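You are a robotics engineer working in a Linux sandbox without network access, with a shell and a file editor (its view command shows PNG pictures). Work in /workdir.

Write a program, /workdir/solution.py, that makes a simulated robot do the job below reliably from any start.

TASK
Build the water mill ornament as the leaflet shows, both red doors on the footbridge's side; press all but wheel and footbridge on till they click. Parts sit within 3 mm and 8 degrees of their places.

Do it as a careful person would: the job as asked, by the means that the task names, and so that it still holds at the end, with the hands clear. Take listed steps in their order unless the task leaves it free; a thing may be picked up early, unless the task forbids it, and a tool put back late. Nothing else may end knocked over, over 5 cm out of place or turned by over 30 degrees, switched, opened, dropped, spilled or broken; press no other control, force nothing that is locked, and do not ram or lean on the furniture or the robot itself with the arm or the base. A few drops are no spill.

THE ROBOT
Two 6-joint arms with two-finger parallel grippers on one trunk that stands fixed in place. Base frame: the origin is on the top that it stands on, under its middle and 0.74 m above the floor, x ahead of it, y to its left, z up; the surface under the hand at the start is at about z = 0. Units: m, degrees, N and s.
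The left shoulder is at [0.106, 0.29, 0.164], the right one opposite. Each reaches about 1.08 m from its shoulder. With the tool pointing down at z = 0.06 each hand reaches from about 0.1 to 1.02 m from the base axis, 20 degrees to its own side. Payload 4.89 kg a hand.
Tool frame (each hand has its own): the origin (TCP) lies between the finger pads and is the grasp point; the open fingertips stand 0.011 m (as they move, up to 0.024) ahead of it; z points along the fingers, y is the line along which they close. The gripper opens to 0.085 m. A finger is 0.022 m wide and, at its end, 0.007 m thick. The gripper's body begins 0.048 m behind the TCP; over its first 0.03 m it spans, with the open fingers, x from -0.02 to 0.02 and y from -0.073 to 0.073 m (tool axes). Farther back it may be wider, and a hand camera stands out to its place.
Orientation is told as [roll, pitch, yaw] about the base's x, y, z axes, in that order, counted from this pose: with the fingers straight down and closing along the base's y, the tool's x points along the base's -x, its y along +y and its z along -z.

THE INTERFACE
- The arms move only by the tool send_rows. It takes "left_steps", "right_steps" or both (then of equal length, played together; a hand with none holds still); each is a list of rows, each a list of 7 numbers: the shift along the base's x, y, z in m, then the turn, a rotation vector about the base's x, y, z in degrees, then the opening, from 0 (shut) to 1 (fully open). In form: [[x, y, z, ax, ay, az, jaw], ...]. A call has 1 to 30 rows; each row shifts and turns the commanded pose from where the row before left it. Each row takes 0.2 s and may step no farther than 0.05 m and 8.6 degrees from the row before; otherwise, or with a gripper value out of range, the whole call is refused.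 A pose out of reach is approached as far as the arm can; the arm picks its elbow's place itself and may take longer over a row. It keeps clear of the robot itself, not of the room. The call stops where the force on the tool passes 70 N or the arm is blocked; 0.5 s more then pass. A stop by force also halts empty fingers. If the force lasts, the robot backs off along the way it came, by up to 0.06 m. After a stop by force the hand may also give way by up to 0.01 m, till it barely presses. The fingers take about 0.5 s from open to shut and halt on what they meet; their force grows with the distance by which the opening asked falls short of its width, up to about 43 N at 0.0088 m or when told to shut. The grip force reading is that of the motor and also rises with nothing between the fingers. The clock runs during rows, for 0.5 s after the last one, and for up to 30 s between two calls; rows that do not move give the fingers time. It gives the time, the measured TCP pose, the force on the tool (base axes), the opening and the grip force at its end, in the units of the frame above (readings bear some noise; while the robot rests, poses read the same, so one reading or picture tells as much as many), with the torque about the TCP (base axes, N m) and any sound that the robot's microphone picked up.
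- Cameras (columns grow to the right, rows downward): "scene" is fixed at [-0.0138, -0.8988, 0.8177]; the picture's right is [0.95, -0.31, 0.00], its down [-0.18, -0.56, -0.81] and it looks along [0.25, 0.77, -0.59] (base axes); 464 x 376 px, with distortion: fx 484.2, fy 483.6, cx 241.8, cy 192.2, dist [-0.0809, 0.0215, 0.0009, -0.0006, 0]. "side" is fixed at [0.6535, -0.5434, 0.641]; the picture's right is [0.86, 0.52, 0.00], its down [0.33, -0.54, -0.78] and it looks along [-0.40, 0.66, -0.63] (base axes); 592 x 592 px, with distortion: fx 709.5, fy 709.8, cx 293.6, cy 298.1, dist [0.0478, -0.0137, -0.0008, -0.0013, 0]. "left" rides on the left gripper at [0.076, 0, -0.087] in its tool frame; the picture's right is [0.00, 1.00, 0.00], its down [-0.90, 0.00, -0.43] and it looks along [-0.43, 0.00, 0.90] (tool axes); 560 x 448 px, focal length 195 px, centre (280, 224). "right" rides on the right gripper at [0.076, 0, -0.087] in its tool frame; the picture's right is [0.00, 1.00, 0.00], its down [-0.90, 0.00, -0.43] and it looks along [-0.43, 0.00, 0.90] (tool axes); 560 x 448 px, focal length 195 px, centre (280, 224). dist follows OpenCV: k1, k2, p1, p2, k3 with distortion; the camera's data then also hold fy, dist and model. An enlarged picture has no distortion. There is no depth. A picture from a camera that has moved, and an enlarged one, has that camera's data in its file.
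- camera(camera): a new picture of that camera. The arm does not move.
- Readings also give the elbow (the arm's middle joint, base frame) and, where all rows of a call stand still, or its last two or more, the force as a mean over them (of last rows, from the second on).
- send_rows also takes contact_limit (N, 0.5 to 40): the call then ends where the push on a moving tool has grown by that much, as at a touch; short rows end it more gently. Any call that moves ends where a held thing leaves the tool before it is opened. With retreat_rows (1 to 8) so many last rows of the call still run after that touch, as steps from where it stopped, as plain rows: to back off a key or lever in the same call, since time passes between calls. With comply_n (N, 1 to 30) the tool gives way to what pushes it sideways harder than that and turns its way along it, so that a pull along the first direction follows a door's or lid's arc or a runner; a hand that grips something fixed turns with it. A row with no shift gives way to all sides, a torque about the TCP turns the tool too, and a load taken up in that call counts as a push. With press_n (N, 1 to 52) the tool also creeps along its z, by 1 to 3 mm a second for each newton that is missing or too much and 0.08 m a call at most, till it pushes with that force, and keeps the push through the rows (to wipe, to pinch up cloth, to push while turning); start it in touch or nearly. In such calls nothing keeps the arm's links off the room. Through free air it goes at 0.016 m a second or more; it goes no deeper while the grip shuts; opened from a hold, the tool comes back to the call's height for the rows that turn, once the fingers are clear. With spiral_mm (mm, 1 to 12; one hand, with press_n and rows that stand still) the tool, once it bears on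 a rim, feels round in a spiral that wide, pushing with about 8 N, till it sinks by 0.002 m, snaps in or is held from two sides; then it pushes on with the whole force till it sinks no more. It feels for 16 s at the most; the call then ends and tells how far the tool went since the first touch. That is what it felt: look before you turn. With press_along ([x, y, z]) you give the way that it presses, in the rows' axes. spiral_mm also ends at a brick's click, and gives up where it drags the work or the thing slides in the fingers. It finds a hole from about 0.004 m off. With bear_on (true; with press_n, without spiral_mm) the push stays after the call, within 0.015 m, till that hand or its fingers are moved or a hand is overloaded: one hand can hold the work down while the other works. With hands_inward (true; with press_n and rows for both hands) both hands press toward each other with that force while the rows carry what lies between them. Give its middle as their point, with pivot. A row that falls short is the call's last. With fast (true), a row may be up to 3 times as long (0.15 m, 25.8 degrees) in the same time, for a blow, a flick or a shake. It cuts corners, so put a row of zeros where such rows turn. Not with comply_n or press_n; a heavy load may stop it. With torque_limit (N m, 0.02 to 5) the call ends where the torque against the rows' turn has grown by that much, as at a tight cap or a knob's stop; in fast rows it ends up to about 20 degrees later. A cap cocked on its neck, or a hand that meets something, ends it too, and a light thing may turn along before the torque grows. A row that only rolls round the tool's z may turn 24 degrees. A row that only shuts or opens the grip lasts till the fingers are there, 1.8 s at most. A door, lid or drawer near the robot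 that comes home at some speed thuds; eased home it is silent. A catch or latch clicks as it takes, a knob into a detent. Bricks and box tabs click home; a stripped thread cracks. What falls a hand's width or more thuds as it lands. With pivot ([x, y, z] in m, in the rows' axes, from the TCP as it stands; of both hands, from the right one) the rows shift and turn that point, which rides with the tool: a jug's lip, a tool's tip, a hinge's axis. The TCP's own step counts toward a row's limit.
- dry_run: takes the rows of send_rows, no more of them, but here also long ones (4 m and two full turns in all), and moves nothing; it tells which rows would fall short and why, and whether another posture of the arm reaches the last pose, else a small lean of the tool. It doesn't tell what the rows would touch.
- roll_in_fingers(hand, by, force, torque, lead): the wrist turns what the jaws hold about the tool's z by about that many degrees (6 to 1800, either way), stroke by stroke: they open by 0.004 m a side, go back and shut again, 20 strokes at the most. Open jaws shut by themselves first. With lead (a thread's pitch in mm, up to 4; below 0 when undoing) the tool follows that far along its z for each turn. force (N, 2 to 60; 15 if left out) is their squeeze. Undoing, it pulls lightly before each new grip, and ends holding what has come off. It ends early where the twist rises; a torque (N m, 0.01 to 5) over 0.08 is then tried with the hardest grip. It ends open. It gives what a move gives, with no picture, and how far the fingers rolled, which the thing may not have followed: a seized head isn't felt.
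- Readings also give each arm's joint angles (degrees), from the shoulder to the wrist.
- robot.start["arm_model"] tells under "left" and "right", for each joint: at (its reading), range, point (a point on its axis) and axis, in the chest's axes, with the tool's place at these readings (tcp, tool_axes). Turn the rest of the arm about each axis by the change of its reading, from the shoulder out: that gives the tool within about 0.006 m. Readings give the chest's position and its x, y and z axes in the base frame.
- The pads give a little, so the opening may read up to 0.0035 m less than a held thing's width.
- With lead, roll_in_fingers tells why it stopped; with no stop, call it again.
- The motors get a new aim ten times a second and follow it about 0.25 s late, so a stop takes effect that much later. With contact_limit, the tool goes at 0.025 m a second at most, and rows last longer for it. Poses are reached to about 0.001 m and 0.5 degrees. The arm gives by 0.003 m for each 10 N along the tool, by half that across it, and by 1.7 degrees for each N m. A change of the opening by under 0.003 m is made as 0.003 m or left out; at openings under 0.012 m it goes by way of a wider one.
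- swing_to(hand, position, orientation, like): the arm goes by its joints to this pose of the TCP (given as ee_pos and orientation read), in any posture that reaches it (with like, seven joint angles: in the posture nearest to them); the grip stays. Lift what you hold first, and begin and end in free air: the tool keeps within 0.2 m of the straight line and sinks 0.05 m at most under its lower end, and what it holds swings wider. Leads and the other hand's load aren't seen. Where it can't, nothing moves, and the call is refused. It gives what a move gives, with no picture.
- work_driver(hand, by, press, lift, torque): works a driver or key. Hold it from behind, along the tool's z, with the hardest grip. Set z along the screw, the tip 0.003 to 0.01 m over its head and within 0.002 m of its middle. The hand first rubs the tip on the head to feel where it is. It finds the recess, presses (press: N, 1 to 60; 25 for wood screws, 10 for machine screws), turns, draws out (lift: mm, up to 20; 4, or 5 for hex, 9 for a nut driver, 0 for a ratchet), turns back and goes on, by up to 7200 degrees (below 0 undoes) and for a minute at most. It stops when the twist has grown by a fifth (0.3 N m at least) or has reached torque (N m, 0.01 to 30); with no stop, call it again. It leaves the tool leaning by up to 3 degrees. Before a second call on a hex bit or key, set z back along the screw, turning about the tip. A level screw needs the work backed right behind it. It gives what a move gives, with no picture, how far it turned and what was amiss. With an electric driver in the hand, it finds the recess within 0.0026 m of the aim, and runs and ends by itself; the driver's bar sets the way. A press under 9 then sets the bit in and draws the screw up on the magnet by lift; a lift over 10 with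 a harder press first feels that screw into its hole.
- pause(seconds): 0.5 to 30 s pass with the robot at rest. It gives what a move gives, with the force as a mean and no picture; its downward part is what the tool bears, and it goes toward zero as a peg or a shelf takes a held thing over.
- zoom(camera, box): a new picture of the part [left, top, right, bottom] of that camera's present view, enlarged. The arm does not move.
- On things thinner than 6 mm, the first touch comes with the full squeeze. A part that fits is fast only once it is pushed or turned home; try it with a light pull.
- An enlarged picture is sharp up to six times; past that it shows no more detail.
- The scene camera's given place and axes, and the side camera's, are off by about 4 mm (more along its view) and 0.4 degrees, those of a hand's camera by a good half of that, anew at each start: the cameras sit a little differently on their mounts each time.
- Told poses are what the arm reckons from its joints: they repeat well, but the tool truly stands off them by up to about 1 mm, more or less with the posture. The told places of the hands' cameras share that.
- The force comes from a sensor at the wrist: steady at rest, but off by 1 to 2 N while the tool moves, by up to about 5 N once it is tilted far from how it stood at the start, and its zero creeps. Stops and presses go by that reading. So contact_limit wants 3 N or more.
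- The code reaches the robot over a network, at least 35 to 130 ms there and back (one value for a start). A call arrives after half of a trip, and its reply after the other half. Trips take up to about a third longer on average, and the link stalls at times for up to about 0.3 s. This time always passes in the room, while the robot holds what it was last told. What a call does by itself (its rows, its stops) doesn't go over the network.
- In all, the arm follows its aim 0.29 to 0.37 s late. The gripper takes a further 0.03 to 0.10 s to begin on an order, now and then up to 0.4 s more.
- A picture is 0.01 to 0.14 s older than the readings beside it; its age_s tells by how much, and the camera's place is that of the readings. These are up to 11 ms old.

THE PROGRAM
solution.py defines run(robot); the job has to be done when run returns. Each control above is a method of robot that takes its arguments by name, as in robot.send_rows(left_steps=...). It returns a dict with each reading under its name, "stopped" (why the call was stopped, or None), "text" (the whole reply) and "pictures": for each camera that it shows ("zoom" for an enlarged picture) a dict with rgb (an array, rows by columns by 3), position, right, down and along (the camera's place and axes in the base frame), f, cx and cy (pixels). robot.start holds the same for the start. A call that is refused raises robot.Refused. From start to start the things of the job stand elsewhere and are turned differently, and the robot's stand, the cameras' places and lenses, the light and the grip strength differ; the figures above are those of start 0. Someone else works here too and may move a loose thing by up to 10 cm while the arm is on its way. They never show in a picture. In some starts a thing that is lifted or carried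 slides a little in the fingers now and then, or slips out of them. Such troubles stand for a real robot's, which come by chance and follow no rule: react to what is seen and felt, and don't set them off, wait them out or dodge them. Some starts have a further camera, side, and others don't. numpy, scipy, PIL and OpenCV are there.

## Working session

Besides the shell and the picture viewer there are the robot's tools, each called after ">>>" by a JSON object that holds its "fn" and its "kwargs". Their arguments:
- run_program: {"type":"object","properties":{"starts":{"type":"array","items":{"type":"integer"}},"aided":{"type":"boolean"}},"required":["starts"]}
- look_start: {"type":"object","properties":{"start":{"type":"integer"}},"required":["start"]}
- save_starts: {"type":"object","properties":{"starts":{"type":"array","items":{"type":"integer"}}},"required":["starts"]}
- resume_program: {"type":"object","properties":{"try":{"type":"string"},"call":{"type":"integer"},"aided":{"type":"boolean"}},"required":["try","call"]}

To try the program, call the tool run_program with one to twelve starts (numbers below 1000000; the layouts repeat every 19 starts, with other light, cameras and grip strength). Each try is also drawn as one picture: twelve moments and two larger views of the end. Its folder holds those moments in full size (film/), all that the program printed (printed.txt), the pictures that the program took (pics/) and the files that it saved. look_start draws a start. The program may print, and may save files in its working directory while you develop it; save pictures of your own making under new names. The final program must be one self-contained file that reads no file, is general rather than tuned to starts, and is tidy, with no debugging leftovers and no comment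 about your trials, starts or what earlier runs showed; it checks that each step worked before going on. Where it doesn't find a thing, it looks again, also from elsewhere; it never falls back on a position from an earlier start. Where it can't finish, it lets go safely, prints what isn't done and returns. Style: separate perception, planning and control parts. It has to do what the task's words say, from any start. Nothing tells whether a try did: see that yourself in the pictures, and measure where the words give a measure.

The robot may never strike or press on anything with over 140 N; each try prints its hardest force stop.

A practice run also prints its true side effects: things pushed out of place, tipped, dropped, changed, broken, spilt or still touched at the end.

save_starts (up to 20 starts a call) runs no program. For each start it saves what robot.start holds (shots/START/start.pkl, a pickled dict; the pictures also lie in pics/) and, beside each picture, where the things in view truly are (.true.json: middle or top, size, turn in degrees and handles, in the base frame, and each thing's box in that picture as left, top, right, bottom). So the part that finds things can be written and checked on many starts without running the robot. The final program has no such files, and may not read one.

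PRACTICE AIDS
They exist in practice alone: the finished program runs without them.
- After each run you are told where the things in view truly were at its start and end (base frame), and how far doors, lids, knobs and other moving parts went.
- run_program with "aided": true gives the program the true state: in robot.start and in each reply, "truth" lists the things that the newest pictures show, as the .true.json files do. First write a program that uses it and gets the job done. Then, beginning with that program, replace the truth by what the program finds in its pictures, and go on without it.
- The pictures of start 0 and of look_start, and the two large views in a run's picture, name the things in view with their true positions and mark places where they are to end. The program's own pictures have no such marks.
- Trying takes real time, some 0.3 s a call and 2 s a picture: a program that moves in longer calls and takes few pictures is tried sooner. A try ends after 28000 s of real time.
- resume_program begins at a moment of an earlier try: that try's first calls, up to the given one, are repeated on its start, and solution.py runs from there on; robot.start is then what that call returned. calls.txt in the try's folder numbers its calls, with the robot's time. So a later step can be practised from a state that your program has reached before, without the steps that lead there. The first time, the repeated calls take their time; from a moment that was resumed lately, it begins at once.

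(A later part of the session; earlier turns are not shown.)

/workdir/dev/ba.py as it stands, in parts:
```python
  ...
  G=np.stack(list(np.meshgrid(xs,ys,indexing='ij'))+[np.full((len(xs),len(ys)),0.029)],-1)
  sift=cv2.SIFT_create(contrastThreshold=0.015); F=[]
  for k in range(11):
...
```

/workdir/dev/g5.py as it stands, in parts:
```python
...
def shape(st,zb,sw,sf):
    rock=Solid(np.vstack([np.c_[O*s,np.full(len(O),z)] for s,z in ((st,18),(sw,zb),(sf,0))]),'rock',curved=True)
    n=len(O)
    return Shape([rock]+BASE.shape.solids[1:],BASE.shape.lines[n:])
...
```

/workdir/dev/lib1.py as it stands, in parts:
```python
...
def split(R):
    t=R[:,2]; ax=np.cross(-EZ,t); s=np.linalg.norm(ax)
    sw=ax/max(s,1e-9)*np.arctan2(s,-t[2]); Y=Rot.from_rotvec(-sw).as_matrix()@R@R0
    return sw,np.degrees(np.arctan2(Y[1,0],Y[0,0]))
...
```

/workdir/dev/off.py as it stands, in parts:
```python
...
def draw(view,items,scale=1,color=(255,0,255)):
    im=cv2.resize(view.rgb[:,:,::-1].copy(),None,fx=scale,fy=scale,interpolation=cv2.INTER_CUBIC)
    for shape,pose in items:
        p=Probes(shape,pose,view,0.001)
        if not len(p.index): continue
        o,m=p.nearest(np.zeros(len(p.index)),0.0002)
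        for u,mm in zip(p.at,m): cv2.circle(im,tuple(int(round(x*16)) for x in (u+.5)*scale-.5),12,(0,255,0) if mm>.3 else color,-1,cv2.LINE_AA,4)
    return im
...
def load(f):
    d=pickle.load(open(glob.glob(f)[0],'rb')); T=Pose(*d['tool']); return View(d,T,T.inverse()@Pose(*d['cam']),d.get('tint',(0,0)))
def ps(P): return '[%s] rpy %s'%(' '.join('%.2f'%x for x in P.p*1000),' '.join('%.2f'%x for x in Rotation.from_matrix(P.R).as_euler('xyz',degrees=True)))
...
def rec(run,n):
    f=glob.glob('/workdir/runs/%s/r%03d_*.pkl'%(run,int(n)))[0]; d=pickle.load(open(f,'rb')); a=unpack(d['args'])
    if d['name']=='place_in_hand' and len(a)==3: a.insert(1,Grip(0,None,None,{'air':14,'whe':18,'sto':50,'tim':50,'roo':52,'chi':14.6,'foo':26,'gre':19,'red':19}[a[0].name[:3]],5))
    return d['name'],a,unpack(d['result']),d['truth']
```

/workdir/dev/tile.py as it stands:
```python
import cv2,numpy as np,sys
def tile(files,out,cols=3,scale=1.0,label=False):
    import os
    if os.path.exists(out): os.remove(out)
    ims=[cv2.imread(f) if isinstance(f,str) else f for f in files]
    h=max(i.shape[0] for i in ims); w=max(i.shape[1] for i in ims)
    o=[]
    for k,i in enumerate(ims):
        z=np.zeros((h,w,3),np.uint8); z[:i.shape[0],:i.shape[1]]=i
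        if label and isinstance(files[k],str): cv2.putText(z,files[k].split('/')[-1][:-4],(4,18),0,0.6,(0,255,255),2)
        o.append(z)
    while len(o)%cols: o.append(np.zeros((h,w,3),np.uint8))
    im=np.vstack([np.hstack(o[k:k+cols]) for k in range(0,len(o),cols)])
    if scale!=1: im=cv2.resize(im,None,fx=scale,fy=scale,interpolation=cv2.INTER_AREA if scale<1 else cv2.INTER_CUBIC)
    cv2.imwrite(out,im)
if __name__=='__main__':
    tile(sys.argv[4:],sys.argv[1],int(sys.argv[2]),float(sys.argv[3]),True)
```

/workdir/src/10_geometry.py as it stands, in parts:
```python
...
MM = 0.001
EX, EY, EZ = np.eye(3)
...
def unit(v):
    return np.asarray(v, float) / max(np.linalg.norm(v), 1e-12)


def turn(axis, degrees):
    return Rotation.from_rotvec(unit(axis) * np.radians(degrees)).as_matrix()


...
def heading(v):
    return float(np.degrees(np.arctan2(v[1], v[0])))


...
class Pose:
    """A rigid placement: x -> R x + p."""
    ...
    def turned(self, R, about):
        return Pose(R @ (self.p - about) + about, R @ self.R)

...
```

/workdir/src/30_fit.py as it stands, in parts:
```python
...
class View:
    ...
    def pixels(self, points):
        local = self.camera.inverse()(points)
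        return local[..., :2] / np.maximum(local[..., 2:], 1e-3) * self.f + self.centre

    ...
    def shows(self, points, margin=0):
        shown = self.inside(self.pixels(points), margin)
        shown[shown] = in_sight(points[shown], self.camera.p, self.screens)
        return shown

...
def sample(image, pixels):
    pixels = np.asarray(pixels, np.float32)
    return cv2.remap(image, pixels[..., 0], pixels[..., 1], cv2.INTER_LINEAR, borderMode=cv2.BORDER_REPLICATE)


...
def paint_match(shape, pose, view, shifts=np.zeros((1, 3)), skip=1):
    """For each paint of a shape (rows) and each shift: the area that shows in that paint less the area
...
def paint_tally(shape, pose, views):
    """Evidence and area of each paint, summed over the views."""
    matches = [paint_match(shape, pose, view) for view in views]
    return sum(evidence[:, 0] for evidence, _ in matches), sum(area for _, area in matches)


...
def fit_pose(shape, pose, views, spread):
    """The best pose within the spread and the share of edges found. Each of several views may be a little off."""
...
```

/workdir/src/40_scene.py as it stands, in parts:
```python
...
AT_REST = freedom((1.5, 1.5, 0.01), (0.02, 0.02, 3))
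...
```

```bash
cd /workdir && grep -v "feel False\|revise  \|trim" runs/026_start105/log.txt | cut -c1-190 | sed -n 1,110p
```

```text
13/26 #1 revise base:[165.8 -10.2 7.5|-7.1 -0.5 82.4] T-err[-4.5  0.1 -1.1] tilt7 yaw82.0 0.6s
20/41 #2 mount_from_base d[0.7 0.0 0.2|0.0 -0.3 0.0] [166.4 -9.7 8.2|-6.6 -1.0 82.4] False 0.6s
20/41 #3 revise wheel rest:[253.5 -198.7 9.4|0.3 -2.6 0.0] T-err[2.5 1.1 0.4] tilt0 yaw-90.0 air stone:[442.0 -87.6 9.7|52.7 57.6 -115.5] T-err[ 2.7 -0.9 -2.7] tilt90 yaw102.0 wheel:[251.6 -
20/41    plan 3.7s
24/66 #4 identify footbridge n2 [318.7 -62.3 9.0|0.0 -0.0 -16.7] sure=True d[-1.1 0.5 -1.8|2.8 1.1 0.1] sh0.41 ag0.64 T-err[-0.3 -0.3 -0.8] tilt0 yaw163.0 1.5s
24/66    plan 3.3s
24/66 MOVE footbridge right cost 1.2 lean 0/0 w26 gap5.0 tip [0.  0.  3.6] to [361.7 -20.5 9.0|0.0 0.0 -30.0]
29/78 #5 pinpoint footbridge d[0.3 0.3 0.0|-0.0 -0.0 -0.0] sh0.40 ag0.85 T-err[ 0.   0.  -0.8] tilt0 yaw163.0 0.1s
33/87    shut 0.0259 43.2 F [-0.2  0.3  0.3]
37/91 #6 place_in_hand footbridge d[0.0 0.0 0.0|0.0 0.0 0.0] sh0.24 ag0.59 T-err[-0.1  0.5 -0.6] tilt0 yaw150.0 0.2s
45/103    feel True off [-0.17  0.22  3.02] F [-1.   0.3  0. ] 0.001
59/126 #8 mount_from_base d[-0.2 -0.1 0.2|0.0 0.1 -0.1] [166.4 -9.9 8.0|-6.6 -0.9 82.5] False 0.7s
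59/126    plan 4.7s
59/126 MOVE base right cost 2.1 lean 1/7 w18 gap5.0 tip [30.   -5.44 28.47] to [226.4 -9.9 9.0|0.0 0.0 82.5]
63/138 #10 pinpoint base d[-0.3 0.1 0.0|-0.0 0.0 -0.0] sh0.36 ag0.66 T-err[-3.9  0.3 -0.5] tilt7 yaw82.0 0.2s
67/147    shut 0.018 43.8 F [-0.8 -2.2  5.7]
85/173 #11 revise base:[227.3 -10.9 10.7|0.3 -0.3 82.4] T-err[-3.2  0.   1.7] tilt0 yaw82.0 0.9s
94/194 #12 mount_from_base d[0.0 -0.3 0.0|-0.1 -0.0 0.0] [226.5 -10.4 9.0|0.0 -0.0 82.4] True 1.3s
98/202 #14 identify air stone n2 [439.6 -86.4 16.0|90.0 -52.5 -78.9] sure=True d[-2.4 1.2 6.2|-111.4 -30.1 21.5] sh0.33 ag0.81 T-err[-0.2 -0.5 -0. ] tilt90 yaw102.0 3.9s
98/202 MOVE air stone right cost 7.1 lean 30/60 w14 gap5.0 tip [ 0.    0.22 11.38] to [361.6 -119.5 9.0|0.0 0.0 150.0]
103/217 #15 pinpoint air stone d[-0.8 0.2 -0.0|-0.0 0.0 0.5] sh0.46 ag0.75 T-err[-1.  -0.4 -0. ] tilt90 yaw102.0 0.1s
107/225    shut 0.0137 43.9 F [-0.6  0.7  0.3]
111/235 #16 place_in_hand air stone d[0.0 0.0 0.0|0.0 0.0 0.0] sh0.35 ag0.26 T-err[0.6 0.6 1.1] tilt0 yaw75.0 0.2s
115/242    feel True off [0.12 0.37 3.84] F [0.3 1.1 0.8] 0.001
121/253 #17 identify air stone n2 [361.9 -119.5 9.0|0.0 0.1 58.4] sure=True d[0.3 0.0 -0.0|-0.1 -0.0 -91.6] sh0.36 ag0.69 T-err[-0.1  0.5 -0. ] tilt0 yaw75.0 0.9s
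121/253 MOVE air stone right cost 1.6 lean 0/0 w14 gap5.0 tip [ 0. -0.  5.] to [214.3 63.8 27.0|0.0 0.0 -97.6]
126/261 #18 pinpoint air stone d[-0.1 -0.2 -0.0|0.0 0.0 -0.0] sh0.43 ag0.82 T-err[-0.2  0.4 -0. ] tilt0 yaw75.0 0.1s
130/270    shut 0.0137 43.9 F [-0.1  0.3  0.9]
135/280 #19 place_in_hand air stone d[0.0 0.0 0.0|0.0 0.0 0.0] sh0.22 ag0.52 T-err[-0.1 -0.3 -0.3] tilt1 yaw69.0 0.2s
136/280 #20 pinpoint base d[0.4 -0.2 0.0|0.0 -0.0 -0.0] sh0.31 ag0.61 T-err[-3.7  0.5  0. ] tilt0 yaw82.0 0.3s
140/288    feel True off [ 0.13 -0.02  3.99] F [-0.2  0.7  0.6] 0.001
142/291    ! ['heard: snap']
143/292    press (10, 16, 22)  n2 d[-0.5 0.2 -1.2|0.4 -0.1 0.2] F [0.4 0.1 3.3]
154/310 #23 identify base n2 [227.0 -10.4 9.0|-0.0 -0.0 82.4] sure=True d[0.0 0.2 0.0|0.0 -0.0 0.0] sh0.36 ag0.68 T-err[-3.7  0.7  0. ] tilt0 yaw82.0 2.1s
158/317 #24 identify wheel n2 [250.1 -200.0 47.1|-0.2 0.6 89.9] sure=True d[-1.5 -3.3 -0.0|-1.8 0.7 0.1] sh0.35 ag0.71 T-err[0.1 0.  0.1] tilt0 yaw-90.0 6.1s
158/317 MOVE wheel right cost 1.1 lean 0/0 w18 gap5.0 tip [0. 0. 9.] to [213.1 21.7 60.8|0.0 0.0 82.4]
162/328 #25 pinpoint wheel d[-0.0 -0.4 -0.0|0.0 0.0 0.1] sh0.40 ag0.73 T-err[ 0.1 -0.4  0.1] tilt0 yaw-90.0 0.1s
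166/337    shut 0.018 44.0 F [0.6 0.4 1.2]
171/346 #26 place_in_hand wheel d[0.0 0.0 0.0|0.0 0.0 0.0] sh0.24 ag0.27 T-err[ 0.2 -0.4  0.2] tilt0 yaw-97.0 0.2s
172/346 #27 pinpoint base d[-0.3 0.2 0.0|0.0 -0.0 -0.1] sh0.38 ag0.60 T-err[-4.   0.9  0. ] tilt0 yaw82.0 0.2s
180/359    feel True off [0.18 0.02 3.24] F [0.  0.6 1.3] 0.001
186/371 #28 identify wheel n2 [213.5 22.1 60.9|-0.2 -0.2 82.3] sure=True d[0.6 0.2 0.1|0.2 -0.2 -0.0] sh0.34 ag0.63 T-err[ 0.5  0.1 -0.1] tilt0 yaw-98.0 1.5s
186/371    seated True d[0.6 0.2 0.1|0.2 -0.2 -0.0]
186/371    seated True d[0.6 0.2 0.1|0.2 -0.2 -0.0]
195/381 #31 identify base n2 [226.8 -10.4 9.0|0.0 -0.1 82.4] sure=True d[0.2 -0.2 0.0|0.1 0.0 0.1] sh0.34 ag0.67 T-err[-3.8  0.7  0. ] tilt0 yaw82.0 1.8s
200/398 #32 identify stone storey n2 [349.1 279.4 9.0|-0.0 -0.0 156.0] sure=False d[-0.8 -0.2 -0.5|-0.3 -0.1 89.9] sh0.27 ag0.79 T-err[ 0.1 -0.5 -0.5] tilt0 yaw156.0 5.8s
203/413 #33 identify stone storey n3 [349.0 279.5 9.0|0.0 -0.0 156.1] sure=False d[-0.9 -0.1 -0.5|-0.3 -0.1 90.0] sh0.21 ag0.79 T-err[ 0.1 -0.4 -0.5] tilt0 yaw156.0 8.1s
205/424 #34 identify stone storey n4 [349.1 279.6 9.0|0.0 -0.0 156.1] sure=False d[-0.8 -0.0 -0.5|-0.3 -0.1 90.0] sh0.28 ag0.71 T-err[ 0.1 -0.3 -0.5] tilt0 yaw156.0 10.9s
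205/424 SETBACK the stone storey is not as it seemed @ inspect < is_seated < build_in < take_step < build
210/438 #36 revise stone storey:None T[0.349, 0.28, 0.032] 9.7s
215/450 #38 revise stone storey:[356.6 286.8 24.0|173.1 -7.5 65.8] T-err[ 11.2   8.4 -30.1] tilt0 yaw156.0 9.4s
219/466 #39 identify base n2 [226.8 -10.2 9.0|0.0 -0.0 82.4] sure=True d[-0.0 0.2 -0.0|0.0 0.0 -0.1] sh0.34 ag0.67 T-err[-3.8  0.9 -0. ] tilt0 yaw82.0 1.6s
223/474 #40 identify stone storey n2 [349.3 279.9 9.0|0.1 0.0 -24.0] sure=False d[-7.3 -6.9 -15.1|167.4 63.2 16.0] sh0.31 ag0.57 T-err[ 0.2 -0.2 -0.5] tilt0 yaw156.0 5.5s
225/482 #41 identify stone storey n3 [349.0 279.8 9.0|-0.0 -0.0 156.0] sure=False d[-7.6 -7.0 -15.0|60.0 -158.9 -0.7] sh0.24 ag0.67 T-err[-0.  -0.2 -0.5] tilt0 yaw156.0 7.6s
227/493 #42 identify stone storey n4 [349.0 279.8 9.0|-0.0 -0.0 156.0] sure=False d[-7.6 -7.0 -15.1|60.0 -158.9 -0.6] sh0.22 ag0.70 T-err[ 0.  -0.1 -0.5] tilt0 yaw156.0 9.7s
227/493 SETBACK the stone storey is not as it seemed @ inspect < is_seated < build_in < take_step < build
232/506 #44 revise stone storey:[230.4 -45.0 52.6|89.2 -0.2 -97.3] T-err[-140.9 -322.1   20.8] tilt0 yaw156.0 0.9s
236/512 #45 identify base n2 [226.8 -10.2 9.0|-0.0 0.1 82.3] sure=True d[-0.0 0.0 0.0|-0.1 -0.0 -0.0] sh0.34 ag0.62 T-err[-3.9  0.9  0. ] tilt0 yaw82.0 1.6s
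240/519 #46 identify stone storey n2 [227.6 -29.3 12.7|88.6 21.9 -97.9] sure=False d[-2.8 15.7 -39.9|22.1 -2.4 -0.4] sh0.20 ag0.52 T-err[-143.7 -306.4  -18.9] tilt0 yaw156.0 4.9s
242/526 #47 identify stone storey n3 None sure=False None  T[0.349, 0.28, 0.032] 6.3s
242/526 SETBACK the stone storey is not as it seemed @ inspect < is_seated < build_in < take_step < build
247/535 #49 revise stone storey:None T[0.349, 0.28, 0.032] 9.2s
252/547 #51 revise stone storey:None T[0.349, 0.28, 0.032] 9.3s
257/560 #53 revise wheel rest:moved None T[0.25, -0.2, 0.031] stone storey:None T[0.349, 0.28, 0.032] 10.0s
257/560 #54 revise stone storey:[349.4 280.4 9.4|0.2 -0.3 66.1] T-err[ 0.5  0.2 -0.1] tilt0 yaw156.0 0.5s
261/577 #57 identify base n2 [227.2 -10.4 9.0|0.0 0.0 82.4] sure=True d[0.4 -0.2 -0.0|-0.0 0.0 0.1] sh0.35 ag0.67 T-err[-3.5  0.7 -0. ] tilt0 yaw82.0 1.6s
265/586 #58 identify stone storey n2 [349.0 279.6 8.3|0.3 0.2 156.2] sure=False d[-0.4 -0.7 -1.0|-0.5 -0.1 90.1] sh0.39 ag0.72 T-err[-0.  -0.2 -1.2] tilt0 yaw156.0 6.5s
267/597 #59 identify stone storey n3 [349.2 279.4 8.4|0.2 0.4 156.2] sure=False d[-0.1 -1.0 -1.0|-0.7 -0.2 90.1] sh0.33 ag0.62 T-err[ 0.2 -0.4 -1.1] tilt0 yaw156.0 7.9s
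269/609 #60 identify stone storey n4 [349.2 279.4 8.5|0.3 0.3 156.2] sure=False d[-0.2 -0.9 -0.9|-0.6 -0.1 90.1] sh0.31 ag0.67 T-err[ 0.1 -0.4 -1. ] tilt0 yaw156.0 12.6s
269/609 SETBACK the stone storey is not as it seemed @ inspect < is_seated < build_in < take_step < build
274/625 #62 revise wheel rest:[252.9 -197.4 8.8|4.2 2.9 -0.7] T-err[ 4.   1.  -0.2] tilt0 yaw-90.0 stone storey:[206.7 -39.3 71.5|-176.6 0.3 82.0] T-err[-143.7 -319.2   17.1] tilt0 yaw156.0 
278/632 #63 identify base n2 [227.0 -10.5 9.0|-0.0 -0.0 82.4] sure=True d[-0.2 -0.1 -0.0|-0.0 -0.0 -0.0] sh0.33 ag0.65 T-err[-3.7  0.6 -0. ] tilt0 yaw82.0 1.4s
282/641 #64 identify stone storey n2 None sure=False None  T[0.349, 0.28, 0.032] 4.6s
282/641 SETBACK the stone storey is not as it seemed @ inspect < is_seated < build_in < take_step < build
287/648 #66 revise stone storey:None T[0.349, 0.28, 0.032] 8.9s
292/660 #68 revise stone storey:None T[0.349, 0.28, 0.032] 10.0s
297/674 #70 revise wheel rest:moved None T[0.25, -0.2, 0.031] stone storey:None T[0.349, 0.28, 0.032] 9.2s
297/674 #71 revise stone storey:[349.1 280.5 9.7|0.5 -0.4 66.1] T-err[0.3 0.2 0.2] tilt0 yaw156.0 0.5s
297/674 #73 revise stone storey:moved None T[0.349, 0.28, 0.032] 8.5s
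301/698 #74 identify base n2 [226.9 -10.3 9.0|-0.0 -0.0 82.4] sure=True d[-0.1 0.2 0.0|0.0 -0.0 0.0] sh0.31 ag0.67 T-err[-3.8  0.8  0. ] tilt0 yaw82.0 1.8s
301/698 SETBACK the stone storey is not in sight @ __missing__ < inspect < is_seated < build_in < take_step
306/702 #76 revise wheel rest:[249.5 -197.4 8.6|4.0 1.2 -0.1] T-err[-0.1  1.  -0.5] tilt0 yaw-90.0 stone storey:[349.9 280.4 9.4|0.2 -0.3 66.1] T-err[ 1.   0.3 -0.1] tilt0 yaw156.0 1.0s
310/708 #77 identify base n2 [226.8 -10.6 9.0|-0.0 -0.0 82.4] sure=True d[-0.1 -0.2 -0.0|0.0 -0.0 -0.0] sh0.34 ag0.67 T-err[-3.9  0.5 -0. ] tilt0 yaw82.0 1.5s
314/717 #78 identify stone storey n2 [349.2 279.6 8.2|0.4 -0.2 -113.9] sure=False d[-0.7 -0.8 -1.2|-0.4 -0.0 179.9] sh0.40 ag0.68 T-err[-0.  -0.2 -1.3] tilt0 yaw156.0 2.1s
316/721 #79 identify stone storey n3 [349.2 279.6 8.5|0.2 0.3 156.1] sure=False d[-0.7 -0.8 -0.9|-0.7 -0.2 89.9] sh0.31 ag0.70 T-err[ 0.2 -0.2 -1. ] tilt0 yaw156.0 7.5s
318/732 #80 identify stone storey n4 [349.1 279.6 8.4|0.2 0.2 156.1] sure=False d[-0.7 -0.9 -0.9|-0.5 -0.2 89.9] sh0.35 ag0.67 T-err[ 0.1 -0.3 -1.1] tilt0 yaw156.0 9.7s
318/732 SETBACK the stone storey is not as it seemed @ inspect < is_seated < build_in < take_step < build
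323/745 #82 revise stone storey:[230.9 -46.0 52.3|90.2 -2.2 -97.2] T-err[-140.4 -323.1   20.2] tilt0 yaw156.0 0.8s
327/752 #83 identify base n2 [226.9 -10.4 9.0|-0.0 -0.0 82.4] sure=True d[0.2 0.2 0.0|0.0 -0.0 -0.0] sh0.34 ag0.63 T-err[-3.8  0.7  0. ] tilt0 yaw82.0 1.3s
331/758 #84 identify stone storey n2 None sure=False None  T[0.349, 0.28, 0.032] 4.8s
331/758 SETBACK the stone storey is not as it seemed @ inspect < is_seated < build_in < take_step < build
336/765 #86 revise stone storey:None T[0.349, 0.28, 0.032] 9.6s
341/778 #88 revise stone storey:[353.6 284.4 33.5|-177.2 1.0 -115.6] T-err[  5.8   4.3 -21. ] tilt0 yaw156.0 9.7s
345/793 #89 identify base n2 [227.0 -10.5 9.0|-0.0 -0.0 82.4] sure=True d[0.1 -0.1 -0.0|0.0 -0.1 -0.0] sh0.33 ag0.66 T-err[-3.7  0.6 -0. ] tilt0 yaw82.0 2.4s
349/804 #90 identify stone storey n2 [349.2 279.8 8.8|0.1 0.2 156.1] sure=False d[-4.4 -4.6 -24.7|-167.9 -61.9 -4.2] sh0.23 ag0.57 T-err[ 0.1 -0.1 -0.7] tilt0 yaw156.0 7.1s
351/813 #91 identify stone storey n3 [349.2 279.8 8.9|0.2 0.2 156.1] sure=False d[-4.4 -4.6 -24.6|-167.9 -61.9 -4.2] sh0.23 ag0.64 T-err[ 0.2 -0.  -0.6] tilt0 yaw156.0 8.2s
353/824 #92 identify stone storey n4 [349.1 279.6 8.5|0.1 0.1 156.1] sure=False d[-4.5 -4.8 -25.0|-167.8 -61.9 -4.1] sh0.24 ag0.65 T-err[ 0.1 -0.2 -1. ] tilt0 yaw156.0 13.3s
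353/824 SETBACK the stone storey is not as it seemed @ inspect < is_seated < build_in < take_step < build
358/841 #94 revise stone storey:None T[0.349, 0.28, 0.032] 9.5s
363/853 #96 revise stone storey:None T[0.349, 0.28, 0.032] 9.9s
368/866 #98 revise wheel rest:moved None T[0.25, -0.2, 0.031] stone storey:None T[0.349, 0.28, 0.032] 10.3s
368/866 #99 revise stone storey:[349.6 280.3 10.5|0.1 -0.4 66.1] T-err[0.6 0.1 1. ] tilt0 yaw156.0 0.5s
372/884 #102 identify base n2 [227.0 -10.5 9.0|0.0 -0.0 82.4] sure=True d[-0.0 -0.0 -0.0|0.0 -0.0 0.0] sh0.33 ag0.67 T-err[-3.7  0.6 -0. ] tilt0 yaw82.0 2.6s
376/894 #103 identify stone storey n2 [349.0 279.9 9.0|0.0 0.0 156.1] sure=False d[-0.6 -0.4 -1.5|-0.4 -0.3 90.0] sh0.34 ag0.78 T-err[ 0.  -0.1 -0.5] tilt0 yaw156.0 6.1s
378/902 #104 identify stone storey n3 [349.1 279.8 9.0|0.0 -0.0 156.0] sure=False d[-0.5 -0.5 -1.5|-0.4 -0.2 89.9] sh0.32 ag0.69 T-err[ 0.1 -0.2 -0.5] tilt0 yaw156.0 8.7s
380/914 #105 identify stone storey n4 [349.1 279.8 9.0|0.0 0.0 156.1] sure=False d[-0.5 -0.5 -1.5|-0.4 -0.2 90.0] sh0.31 ag0.73 T-err[ 0.1 -0.2 -0.5] tilt0 yaw156.0 13.1s
380/914 SETBACK the stone storey is not as it seemed @ inspect < is_seated < build_in < take_step < build
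381/932 END cpu 403
```

```bash
cd /workdir/dev && cat > q14.py <<'E'
from off import *
import sys
run,n=sys.argv[1],int(sys.argv[2])
name,(part,views,scene),res,truth=rec(run,n)
pose=res[0]
print(part.name,ps(pose),res[1],part.shape.paints)
for alike in part.alike:
    twin = pose @ Pose().turned(alike, part.shape.middle)
    p, share = fit_pose(part.shape, twin, views, AT_REST)
    ev,ar=paint_tally(part.shape,p,views)
    print(ps(p),'%.2f'%share,ev*1e6,ar*1e6,ev/(ar+40e-6))
    for v in views: print('     ',[np.round(x*1e6).ravel() for x in paint_match(part.shape,p,v)])
ims=[draw(v,[(part.shape,pose)]) for v in views]
cv2.imwrite('/tmp/a.png',np.vstack([np.hstack(ims[:2]),np.hstack((ims+ims)[2:4])]))
E
OMP_NUM_THREADS=1 python3 q14.py 026_start105 34
```

```text
stone storey [349.11 279.62 8.99] rpy 0.01 -0.01 156.09 False ['door', 'grey']
[349.11 279.62 8.99] rpy 0.02 -0.01 156.09 0.36 [ -68.8853 8708.9552] [  117.1896 12068.8038] [-0.4382  0.7192]
      [array([ -22., 1893.]), array([  50., 2769.])]
      [array([   0., 2753.]), array([   0., 3141.])]
      [array([   0., 2473.]), array([   0., 3113.])]
      [array([ -47., 1589.]), array([  68., 3046.])]
[349.10 279.62 8.99] rpy -0.01 -0.02 -113.91 0.36 [-117.105  8456.3727] [  123.0068 12063.1963] [-0.7184  0.6987]
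      [array([ -31., 1847.]), array([  32., 2769.])]
      [array([   0., 2790.]), array([   0., 3127.])]
      [array([ -86., 2301.]), array([  91., 3024.])]
      [array([   0., 1518.]), array([   0., 3143.])]
[349.10 279.64 8.99] rpy 0.01 0.02 -23.91 0.36 [-151.011  8475.9521] [  156.132  12030.0975] [-0.7699  0.7022]
      [array([   0., 1888.]), array([   0., 2832.])]
      [array([ -88., 2679.]), array([  90., 3037.])]
      [array([ -63., 2341.]), array([  66., 3032.])]
      [array([   0., 1567.]), array([   0., 3129.])]
[349.11 279.61 8.99] rpy 0.00 0.03 66.09 0.36 [-158.9708 8509.3674] [  162.4449 12023.8261] [-0.7853  0.7054]
      [array([   0., 1858.]), array([   0., 2816.])]
      [array([ -68., 2710.]), array([  69., 3043.])]
      [array([   0., 2378.]), array([   0., 3128.])]
      [array([ -91., 1564.]), array([  93., 3038.])]
```

View /tmp/a.png

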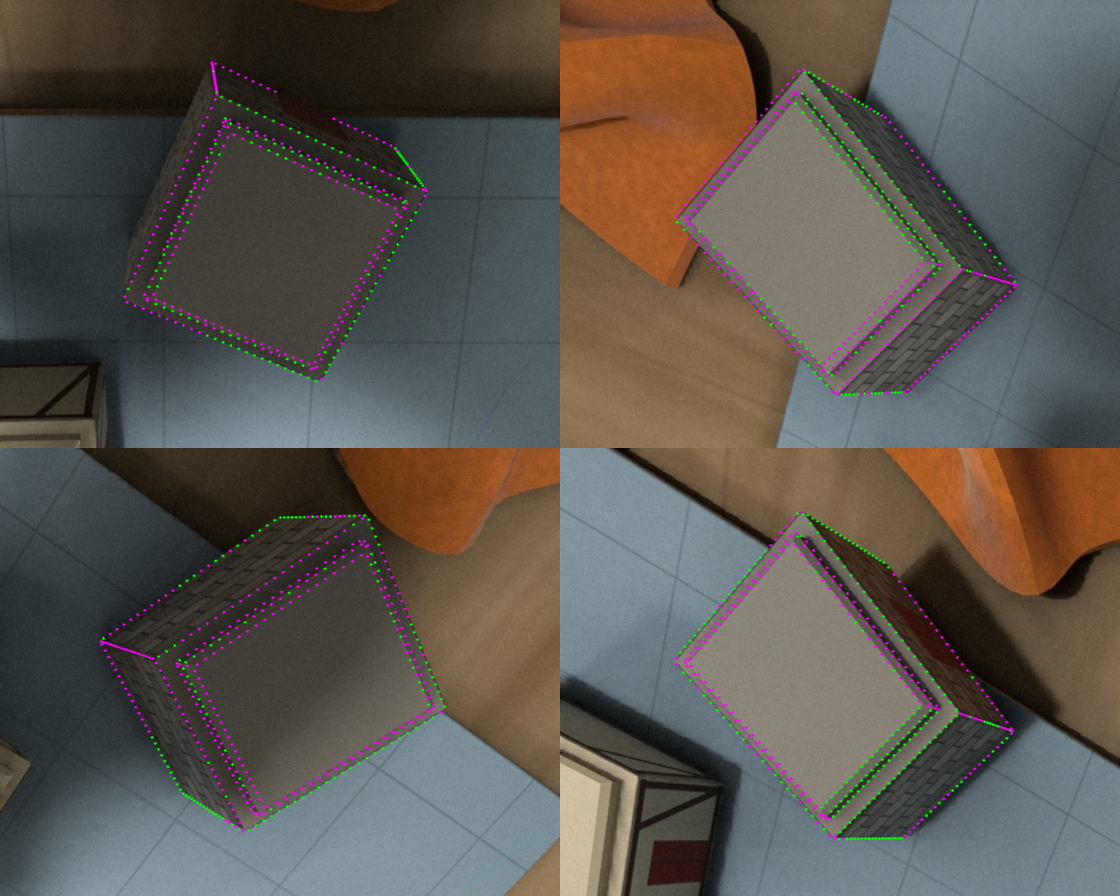

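```bash
cd /workdir/dev && ls ../runs | awk -F_ '{print $1}' | uniq | tr '\n' ' '; cat > q15.py <<'E'
from off import *
import sys
rows=[]
def patch(xs,zs): return np.array([(x,-25.1,z) for x in xs for z in zs])*MM
DOOR=patch(np.arange(-5,5.1,2.5),np.arange(3,22,3)); WALL=patch([-21,-17,-13,13,17,21],np.arange(3,22,3))
out=[]
for f in sorted(glob.glob('/workdir/runs/02[2-6]_*/r*_identify.pkl')):
    d=pickle.load(open(f,'rb'))
    if 'storey' not in d['args'][1][0][1]: continue
    run=f.split('/')[-2]; n=int(f.split('/')[-1][1:4])
    name,(part,views,scene),res,truth=rec(run,n)
    if res[0] is None or not truth: continue
    t=[x for x in truth if x['name']==part.name.replace(' ',' mill ')]
    if not t: continue
    t=t[0]; pose=res[0]
    if t['tilt']>5 or pose.R[2,2]<0.9 or np.linalg.norm(pose.p[:2]-t['centre'][:2])>0.004: continue
    k=round((t['yaw']-heading(pose.R[:,0]))/90); pose=pose@Pose(R=turn(EZ,90*k))
    for j in range(4):
        P=pose@Pose(R=turn(EZ,90*j))
        for v in views:
            c=unit(v.camera.p-P(DOOR.mean(0)))@-P.R[:,1]
            sd,sw=v.shows(P(DOOR)),v.shows(P(WALL))
            if c<0.08 or sd.mean()<0.4 or sw.mean()<0.25: continue
            hd=np.median(sample(v.hues,v.pixels(P(DOOR[sd]))[None])[0],0)-v.tint; hw=np.median(sample(v.hues,v.pixels(P(WALL[sw]))[None])[0],0)-v.tint
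            g=np.median(sample(v.rgb,v.pixels(P(DOOR[sd]))[None])[0],0)
            out.append((run,n,part.name[:5],j,c,*hd,*hw,g[1]))
pickle.dump(out,open('q15.pkl','wb'))
for nm in ('stone','timbe'):
  for door in (True,False):
    A=np.array([o[4:] for o in out if o[2]==nm and (o[3]==0)==door])
    print(nm,door,len(A))
    for lab,col in (('cos',A[:,0]),('dr',A[:,1]),('db',A[:,2]),('wr',A[:,3]),('wb',A[:,4]),('contrast',A[:,1]-A[:,3]),('g',A[:,5])): print('   ',lab,np.percentile(col,[0,2,10,50,90,98,100]).round(2))
for o in out:
    if (o[3]==0 and o[5]-o[7]<0.3) or (o[3] and o[5]-o[7]>0.1): print(o[:4],np.round(o[4:],2))
E
OMP_NUM_THREADS=1 timeout 560 python3 q15.py
```

```text
002 003 004 005 006 007 008 009 010 011 012 013 014 015 016 017 018 019 021 022 023 024 025 026 027 028 029 030 031 032 033 034 035 036 037 038 039 stone True 37
    cos [0.14 0.14 0.14 0.21 0.29 0.29 0.29]
    dr [0.6  0.63 0.66 0.77 1.02 1.04 1.04]
    db [-0.54 -0.54 -0.52 -0.25 -0.12 -0.1  -0.09]
    wr [0.08 0.08 0.1  0.19 0.42 0.43 0.43]
    wb [-0.39 -0.39 -0.38 -0.19 -0.09 -0.07 -0.07]
    contrast [0.45 0.45 0.45 0.58 0.64 0.73 0.73]
    g [13.   13.72 15.   23.   39.   49.84 52.  ]
stone False 129
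    cos [0.1  0.1  0.18 0.26 0.37 0.4  0.42]
    dr [0.03 0.04 0.07 0.14 0.19 0.23 0.36]
    db [-0.31 -0.23 -0.2  -0.14 -0.07 -0.06 -0.05]
    wr [0.05 0.05 0.07 0.14 0.2  0.22 0.36]
    wb [-0.31 -0.23 -0.2  -0.13 -0.08 -0.06 -0.05]
    contrast [-0.03 -0.02 -0.01 -0.    0.    0.02  0.03]
    g [ 18.    28.    33.8   51.    78.    98.44 131.  ]
timbe True 16
    cos [0.2  0.2  0.2  0.21 0.31 0.36 0.37]
    dr [0.44 0.47 0.55 0.7  0.85 0.9  0.91]
    db [-0.35 -0.33 -0.28 -0.13 -0.1  -0.09 -0.09]
    wr [0.12 0.13 0.14 0.17 0.24 0.26 0.26]
    wb [-0.32 -0.32 -0.3  -0.21 -0.17 -0.17 -0.17]
    contrast [0.29 0.33 0.41 0.54 0.62 0.64 0.65]
    g [11.  13.4 20.5 33.  45.5 49.  49. ]
timbe False 46
    cos [0.2  0.2  0.21 0.26 0.27 0.28 0.28]
    dr [0.07 0.09 0.1  0.15 0.21 0.24 0.27]
    db [-0.33 -0.3  -0.28 -0.21 -0.18 -0.16 -0.15]
    wr [0.07 0.09 0.11 0.16 0.22 0.24 0.27]
    wb [-0.33 -0.3  -0.27 -0.2  -0.17 -0.16 -0.15]
    contrast [-0.03 -0.02 -0.02 -0.01  0.    0.01  0.01]
    g [ 54.   54.9  59.5  83.  131.  150.  150. ]
('022_start18', 37, 'timbe', 0) [ 0.2   0.44 -0.12  0.15 -0.17 49.  ]
```

```bash
cd /workdir && cat runs/*/log.txt runs/*/printed.txt 2>/dev/null | grep -o "heard[^]']*" | sort | uniq -c | sort -rn | head -20; grep -h -A7 "PRESS .* plant" runs/02[2-6]*/log.txt | grep "PRESS\|press\|SETB" | cut -c1-150 | head -60; grep -h -A7 "PRESS air\|PRESS stone" runs/0[12]*/log.txt | grep "PRESS\|press\|SETB" | cut -c1-150 | head
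```

```text
    113 heard: snap
      9 heard: thud
      4 heard: snap, pop
      3 heard: pop
      1 heard: snap, snap
      1 heard: snap, pop, pop
      1 heard
717/1502 PRESS red plant misfit [0.17 1.99]
728/1527    press (15, 25, 35, 45, 52)  n2 d[0.3 0.5 -1.6|0.2 -0.1 0.4] F [2.1 1.2 2.8]
635/1362 PRESS red plant misfit [0.43 0.89]
647/1391    press (15, 25, 35, 45, 52)  n3 d[0.0 0.5 -1.8|0.0 -0.0 0.1] F [-0.4 -2.4  3.2]
895/1830 PRESS red plant misfit [2.48 2.38]
907/1861    press (15, 25, 35, 45, 52)  n3 d[-0.4 1.5 -1.1|0.3 0.1 0.5] F [-0.5  1.4  6.8]
477/926 PRESS green plant misfit [1.07 5.78]
490/956    press (15, 25, 35, 45, 52)  n3 d[0.1 -1.1 -1.4|-0.5 0.2 0.5] F [1.1 1.7 3.6]
590/1157 PRESS red plant misfit [1.54 2.93]
602/1190    press (15, 25, 35, 45, 52)  n3 d[0.3 -0.1 -1.6|0.1 -0.2 -0.0] F [0.8 2.1 3.6]
573/1140 PRESS green plant misfit [0.38 3.12]
578/1159 SETBACK the green plant is no longer where it was @ pinpoint < touch < press_home < g < build_in
591/1176 PRESS green plant misfit [1.17 0.49]
603/1208    press (15, 25, 35, 45, 52)  n3 d[-0.1 0.2 -1.6|-0.6 0.6 -0.0] F [3.  0.2 3.8]
583/1209 PRESS green plant misfit [0.65 1.23]
594/1237    press (15, 25, 35, 45, 52)  n2 d[0.3 0.0 -1.3|-0.1 0.1 -0.0] F [0.3 1.6 3.7]
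694/1456 PRESS red plant misfit [0.23 3.02]
706/1488    press (15, 25, 35, 45, 52)  n3 d[0.2 0.0 -1.4|0.0 0.0 0.0] F [-1.   0.2  4.2]
504/1007 PRESS green plant misfit [0.84 0.25]
515/1036    press (15, 25, 35, 45, 52)  n2 d[0.3 -0.2 -1.3|0.2 -0.1 0.0] F [1.8 2.6 3. ]
588/1195 PRESS green plant misfit [0.27 5.04]
600/1220    press (15, 25, 35, 45, 52)  n3 d[-1.3 1.4 -1.5|-0.0 0.1 -0.0] F [-0.8  1.2  2.8]
676/1376 PRESS red plant misfit [0.74 2.95]
688/1400    press (15, 25, 35, 45, 52)  n3 d[0.0 0.4 -1.5|0.2 0.2 0.0] F [ 1.6 -2.   2.7]
185/378 PRESS stone storey misfit [0.71 0.38]
193/394    press 15  d[0.2 0.5 -0.3|0.2 0.0 0.1] F [-1.8 -1.4 14.6]
194/395    press 25  d[0.2 0.2 -0.1|0.1 0.0 0.0] F [-2.8 -1.5 23.9]
188/352 PRESS stone storey misfit [1.64 0.59]
199/374    press (15, 25, 35, 45, 52)  n3 d[-0.5 -0.9 -1.1|-0.4 0.4 -0.3] F [ 0.  -1.   3.1]
177/333 PRESS stone storey misfit [0.83 0.32]
188/355    press (15, 25, 35, 45, 52)  n3 d[-0.7 -1.2 -1.1|-0.3 -0.1 0.0] F [-0.6 -0.1  3.3]
353/691 PRESS stone storey misfit [0.79 0.26]
364/713    press (15, 25, 35, 45, 52)  n3 d[-1.0 0.7 -1.2|-0.1 0.0 -0.1] F [-0.2  0.3  3. ]
231/452 PRESS stone storey misfit [0.87 0.09]
```

```bash
cd /workdir && cat dev/p1.py; grep -v "feel False\|revise  \|trim" runs/026_start100/log.txt | cut -c1-190 | sed -n 1,30p
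```

```text
from off import *
import time,traceback
PARTS={p.name:p for p in [BASE,WHEEL_REST]+STEPS}
def mkscene(rec):
    poses,b,l,cl=rec; sc=Scene(); sc.board=Pose(*b); sc.leaflet=Pose(*l); sc.clutter=[(Shape([Solid(c/MM)],spacing=6.0),Pose()) for c in cl]
    for n,P in poses.items():
        p=PARTS[n]; P=Pose(*P)
        if p is not WHEEL and not (p is BASE and angle_between(P.R[:,2],EZ)>3) and not(n=='stone storey' and angle_between(P.R[:,2],EZ)>6):
            rest=min([r@a@s@sp for r in p.rests for a in p.alike for s in p.same for sp in p.spins] if p in STEPS else [np.eye(3)],key=lambda r:angle_between(r[2],P.R[2]))
            P=sc.set_down(p,swing(P.R@rest[2],EZ)@P.R,P(p.shape.middle))
        sc.poses[p]=P
    return sc
MOUNT=Pose((0.076,0,-0.087),CAMERA_AXES)
def lean(T): return angle_between(T.R[:,2],-EZ)
def dry(sc,verbose=True):
    pl=Planner(sc); out=[]; cur=[Pose(sc.board.p+(0.01,0,LOOKOUT),DOWN)]
    def go(T,op=85,load=None):
        try: path=pl.crossing(cur[0],T,op,load)
        except Setback: print(ps(cur[0]),ps(T),[solve_arm(pl.hand,x)[0].round() for x in (cur[0],T)]); raise
        if path_through(pl.hand,[cur[0],path[0]]) is None or path_through(pl.hand,[path[-1],T]) is None: out.append('!!LEG')
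        cur[0]=T
    def inspect(p):
        k=sc.poses[p]; axis=k.R[:,0] if abs(k.R[2,0])<.7 else k.R[:,2]
        for b in (40,220,130,310):
            T=pl.viewpoint(MOUNT,cur[0],p,heading(axis)+b)
            if T is None: out.append('!!view')
            else: go(T)
    def use(h):
        if h!=pl.hand:
            go(PARKED[pl.hand]); pl.hand=h; cur[0]=PARKED[h]; out.append('<'+h+'>'); go(Pose(sc.board.p+(0.01,0,LOOKOUT),DOWN)); cal()
    def cal():
        vs=pl.round_views(MOUNT,sc.poses[BASE].p)
        if len(vs)<4: out.append('!!cal%d'%len(vs))
        for T in vs: go(T)
    def do(m):
        use(m.hand); g=m.grip; T=g.start@g.tool; U=m.goal@g.tool
        out.append('%s(%.1f %.0f/%.0f)'%(m.part.name[:3],m.cost,lean(T),lean(U)))
        go(T.backed(STANDOFF),round(g.width+2*g.gap)); cur[0]=T.shifted(.02*EZ); sc.poses.pop(m.part)
        if m.part is not BASE: go(U.shifted(HOVER*EZ),round(g.width),Load(m.part,g,g.tool.inverse()))
        sc.place(m.part,m.goal); cur[0]=U.backed(STANDOFF)
    t0=time.time()
    try:
        cal()
        for k in range(4):
            if pl.base_is_borne(sc.poses[BASE],5*MM): break
            s=sc.poses[BASE]; m=pl.base_move(); do(m)
            if m.part is BASE: out.append('d%.0f/%.0f'%(s.gap(m.goal)[0]*1e3,s.gap(m.goal)[1]))
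        for p in STEPS:
            for k in range(6):
                inspect(p)
                if sc.is_seated(p): break
                do(pl.next_move(p))
            if p.push:
                h,T=pl.pressing_pose(p)
                if h!=pl.hand or lean(T)>1: out.append('press:%s%.0f'%(h[0],lean(T)))
                sc.clicked.add(p)
            sc.built.append(p); go(Pose(sc.board.p+(0.01,0,LOOKOUT),DOWN))
    except Setback as e: out.append('!!SETBACK %s %s'%(e,traceback.format_exc().splitlines()[-7:-3] if verbose else ''))
    return ' '.join(out)+' %.0fs'%(time.time()-t0)
if __name__=='__main__':
    scs=pickle.load(open('scenes.pkl','rb'))
    for k in sys.argv[1:]: print(k,dry(mkscene(scs[k])),flush=True)
14/28 #1 revise base:[278.6 -38.6 8.9|-0.3 -1.1 0.7] T-err[ 0.8  5.1 -0.2] tilt0 yaw0.0 0.5s
23/49 #2 mount_from_base d[3.5 0.1 0.1|0.3 -0.3 0.1] [276.2 -40.1 9.0|0.0 0.0 0.5] True 1.1s
23/49 #3 revise wheel rest:[302.1 -248.8 6.7|-2.7 2.2 -179.8] T-err[ 1.3  0.1 -2.4] tilt0 yaw-90.0 air stone:[493.1 6.8 17.2|97.8 -56.5 38.8] T-err[-0.1  0.   0.4] tilt90 yaw-138.0 wheel:[30
23/49    plan 5.2s
23/49 MOVE base right cost 1.3 lean 0/0 w18 gap5.0 tip [30.   3.  24.5] to [266.2 -40.1 9.0|0.0 0.0 -79.5]
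27/66 #4 pinpoint base d[0.0 0.2 0.0|-0.0 0.0 0.0] sh0.35 ag0.55 T-err[-1.   3.6  0. ] tilt0 yaw0.0 0.3s
32/76    shut 0.018 40.7 F [-3.  -1.5  1.5]
37/86 SETBACK a pose is out of reach @ follow < feel_to < g < slide_base < carry_out
45/100 #5 revise base:[272.0 -40.8 9.3|-0.0 -2.2 -39.3] T-err[1.7 2.7 0.2] tilt0 yaw-40.0 0.4s
49/108 #7 identify base n2 [271.2 -39.8 9.0|0.1 0.0 -39.5] sure=True d[-0.8 1.0 -0.3|1.5 1.7 -0.2] sh0.38 ag0.58 T-err[ 1.8  2.9 -0. ] tilt0 yaw-40.0 1.6s
49/108    plan 4.4s
49/108 MOVE base right cost 1.2 lean 0/0 w18 gap5.0 tip [30.   3.  24.5] to [271.2 -39.8 9.0|0.0 0.0 -79.5]
53/122 #8 pinpoint base d[-0.2 -0.1 0.0|-0.0 0.0 -0.0] sh0.34 ag0.62 T-err[ 1.6  2.8 -0. ] tilt0 yaw-40.0 0.2s
57/131    shut 0.018 40.7 F [-1.1  0.7  0.2]
58/133 SETBACK a pose is out of reach @ follow < feel_to < g < slide_base < carry_out
60/136    feel True off [0.4 0.1 4.9] F [-0.1 -1.6  0.2] 0.001
67/147 #9 revise base:[272.2 -40.2 9.6|-0.1 -2.2 -39.3] T-err[2.  3.3 0.6] tilt0 yaw-39.0 0.7s
71/157 #11 identify base n2 [270.7 -39.8 9.0|-0.0 -0.0 -39.4] sure=True d[-1.5 0.3 -0.7|1.4 1.7 -0.1] sh0.38 ag0.68 T-err[ 1.4  3.  -0. ] tilt0 yaw-39.0 1.8s
71/157    plan 4.2s
71/157 MOVE base right cost 1.2 lean 0/0 w18 gap5.0 tip [30.   3.  24.5] to [270.7 -39.8 9.0|0.0 0.0 -79.4]
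75/167 #12 pinpoint base d[0.7 -0.0 0.0|-0.0 0.0 -0.0] sh0.34 ag0.62 T-err[ 2.1  3.  -0. ] tilt0 yaw-39.0 0.2s
79/176    shut 0.018 41.1 F [ 0.2 -0.2  0.8]
80/178 SETBACK a pose is out of reach @ follow < feel_to < g < slide_base < carry_out
82/182    feel True off [0.6 0.  4.3] F [-0.3 -0.9  0.8] 0.001
89/193 #13 revise base:[273.3 -40.6 9.5|-0.0 -2.3 -39.2] T-err[2.  2.9 0.4] tilt0 yaw-39.0 0.4s
93/201 #15 identify base n2 [271.5 -39.8 9.0|-0.1 -0.0 -39.3] sure=True d[-1.7 0.9 -0.5|1.5 1.8 -0.1] sh0.36 ag0.68 T-err[1.2 3.  0. ] tilt0 yaw-39.0 1.7s
93/201    plan 4.3s
93/201 MOVE base right cost 1.2 lean 0/0 w18 gap5.0 tip [30.   3.  24.5] to [271.5 -39.8 9.0|0.0 0.0 -79.3]
97/211 #16 pinpoint base d[-0.0 0.3 -0.0|0.0 0.0 0.1] sh0.34 ag0.64 T-err[1.2 3.4 0. ] tilt0 yaw-39.0 0.3s
101/220    shut 0.018 41.5 F [-0.8  0.3  0.4]
```

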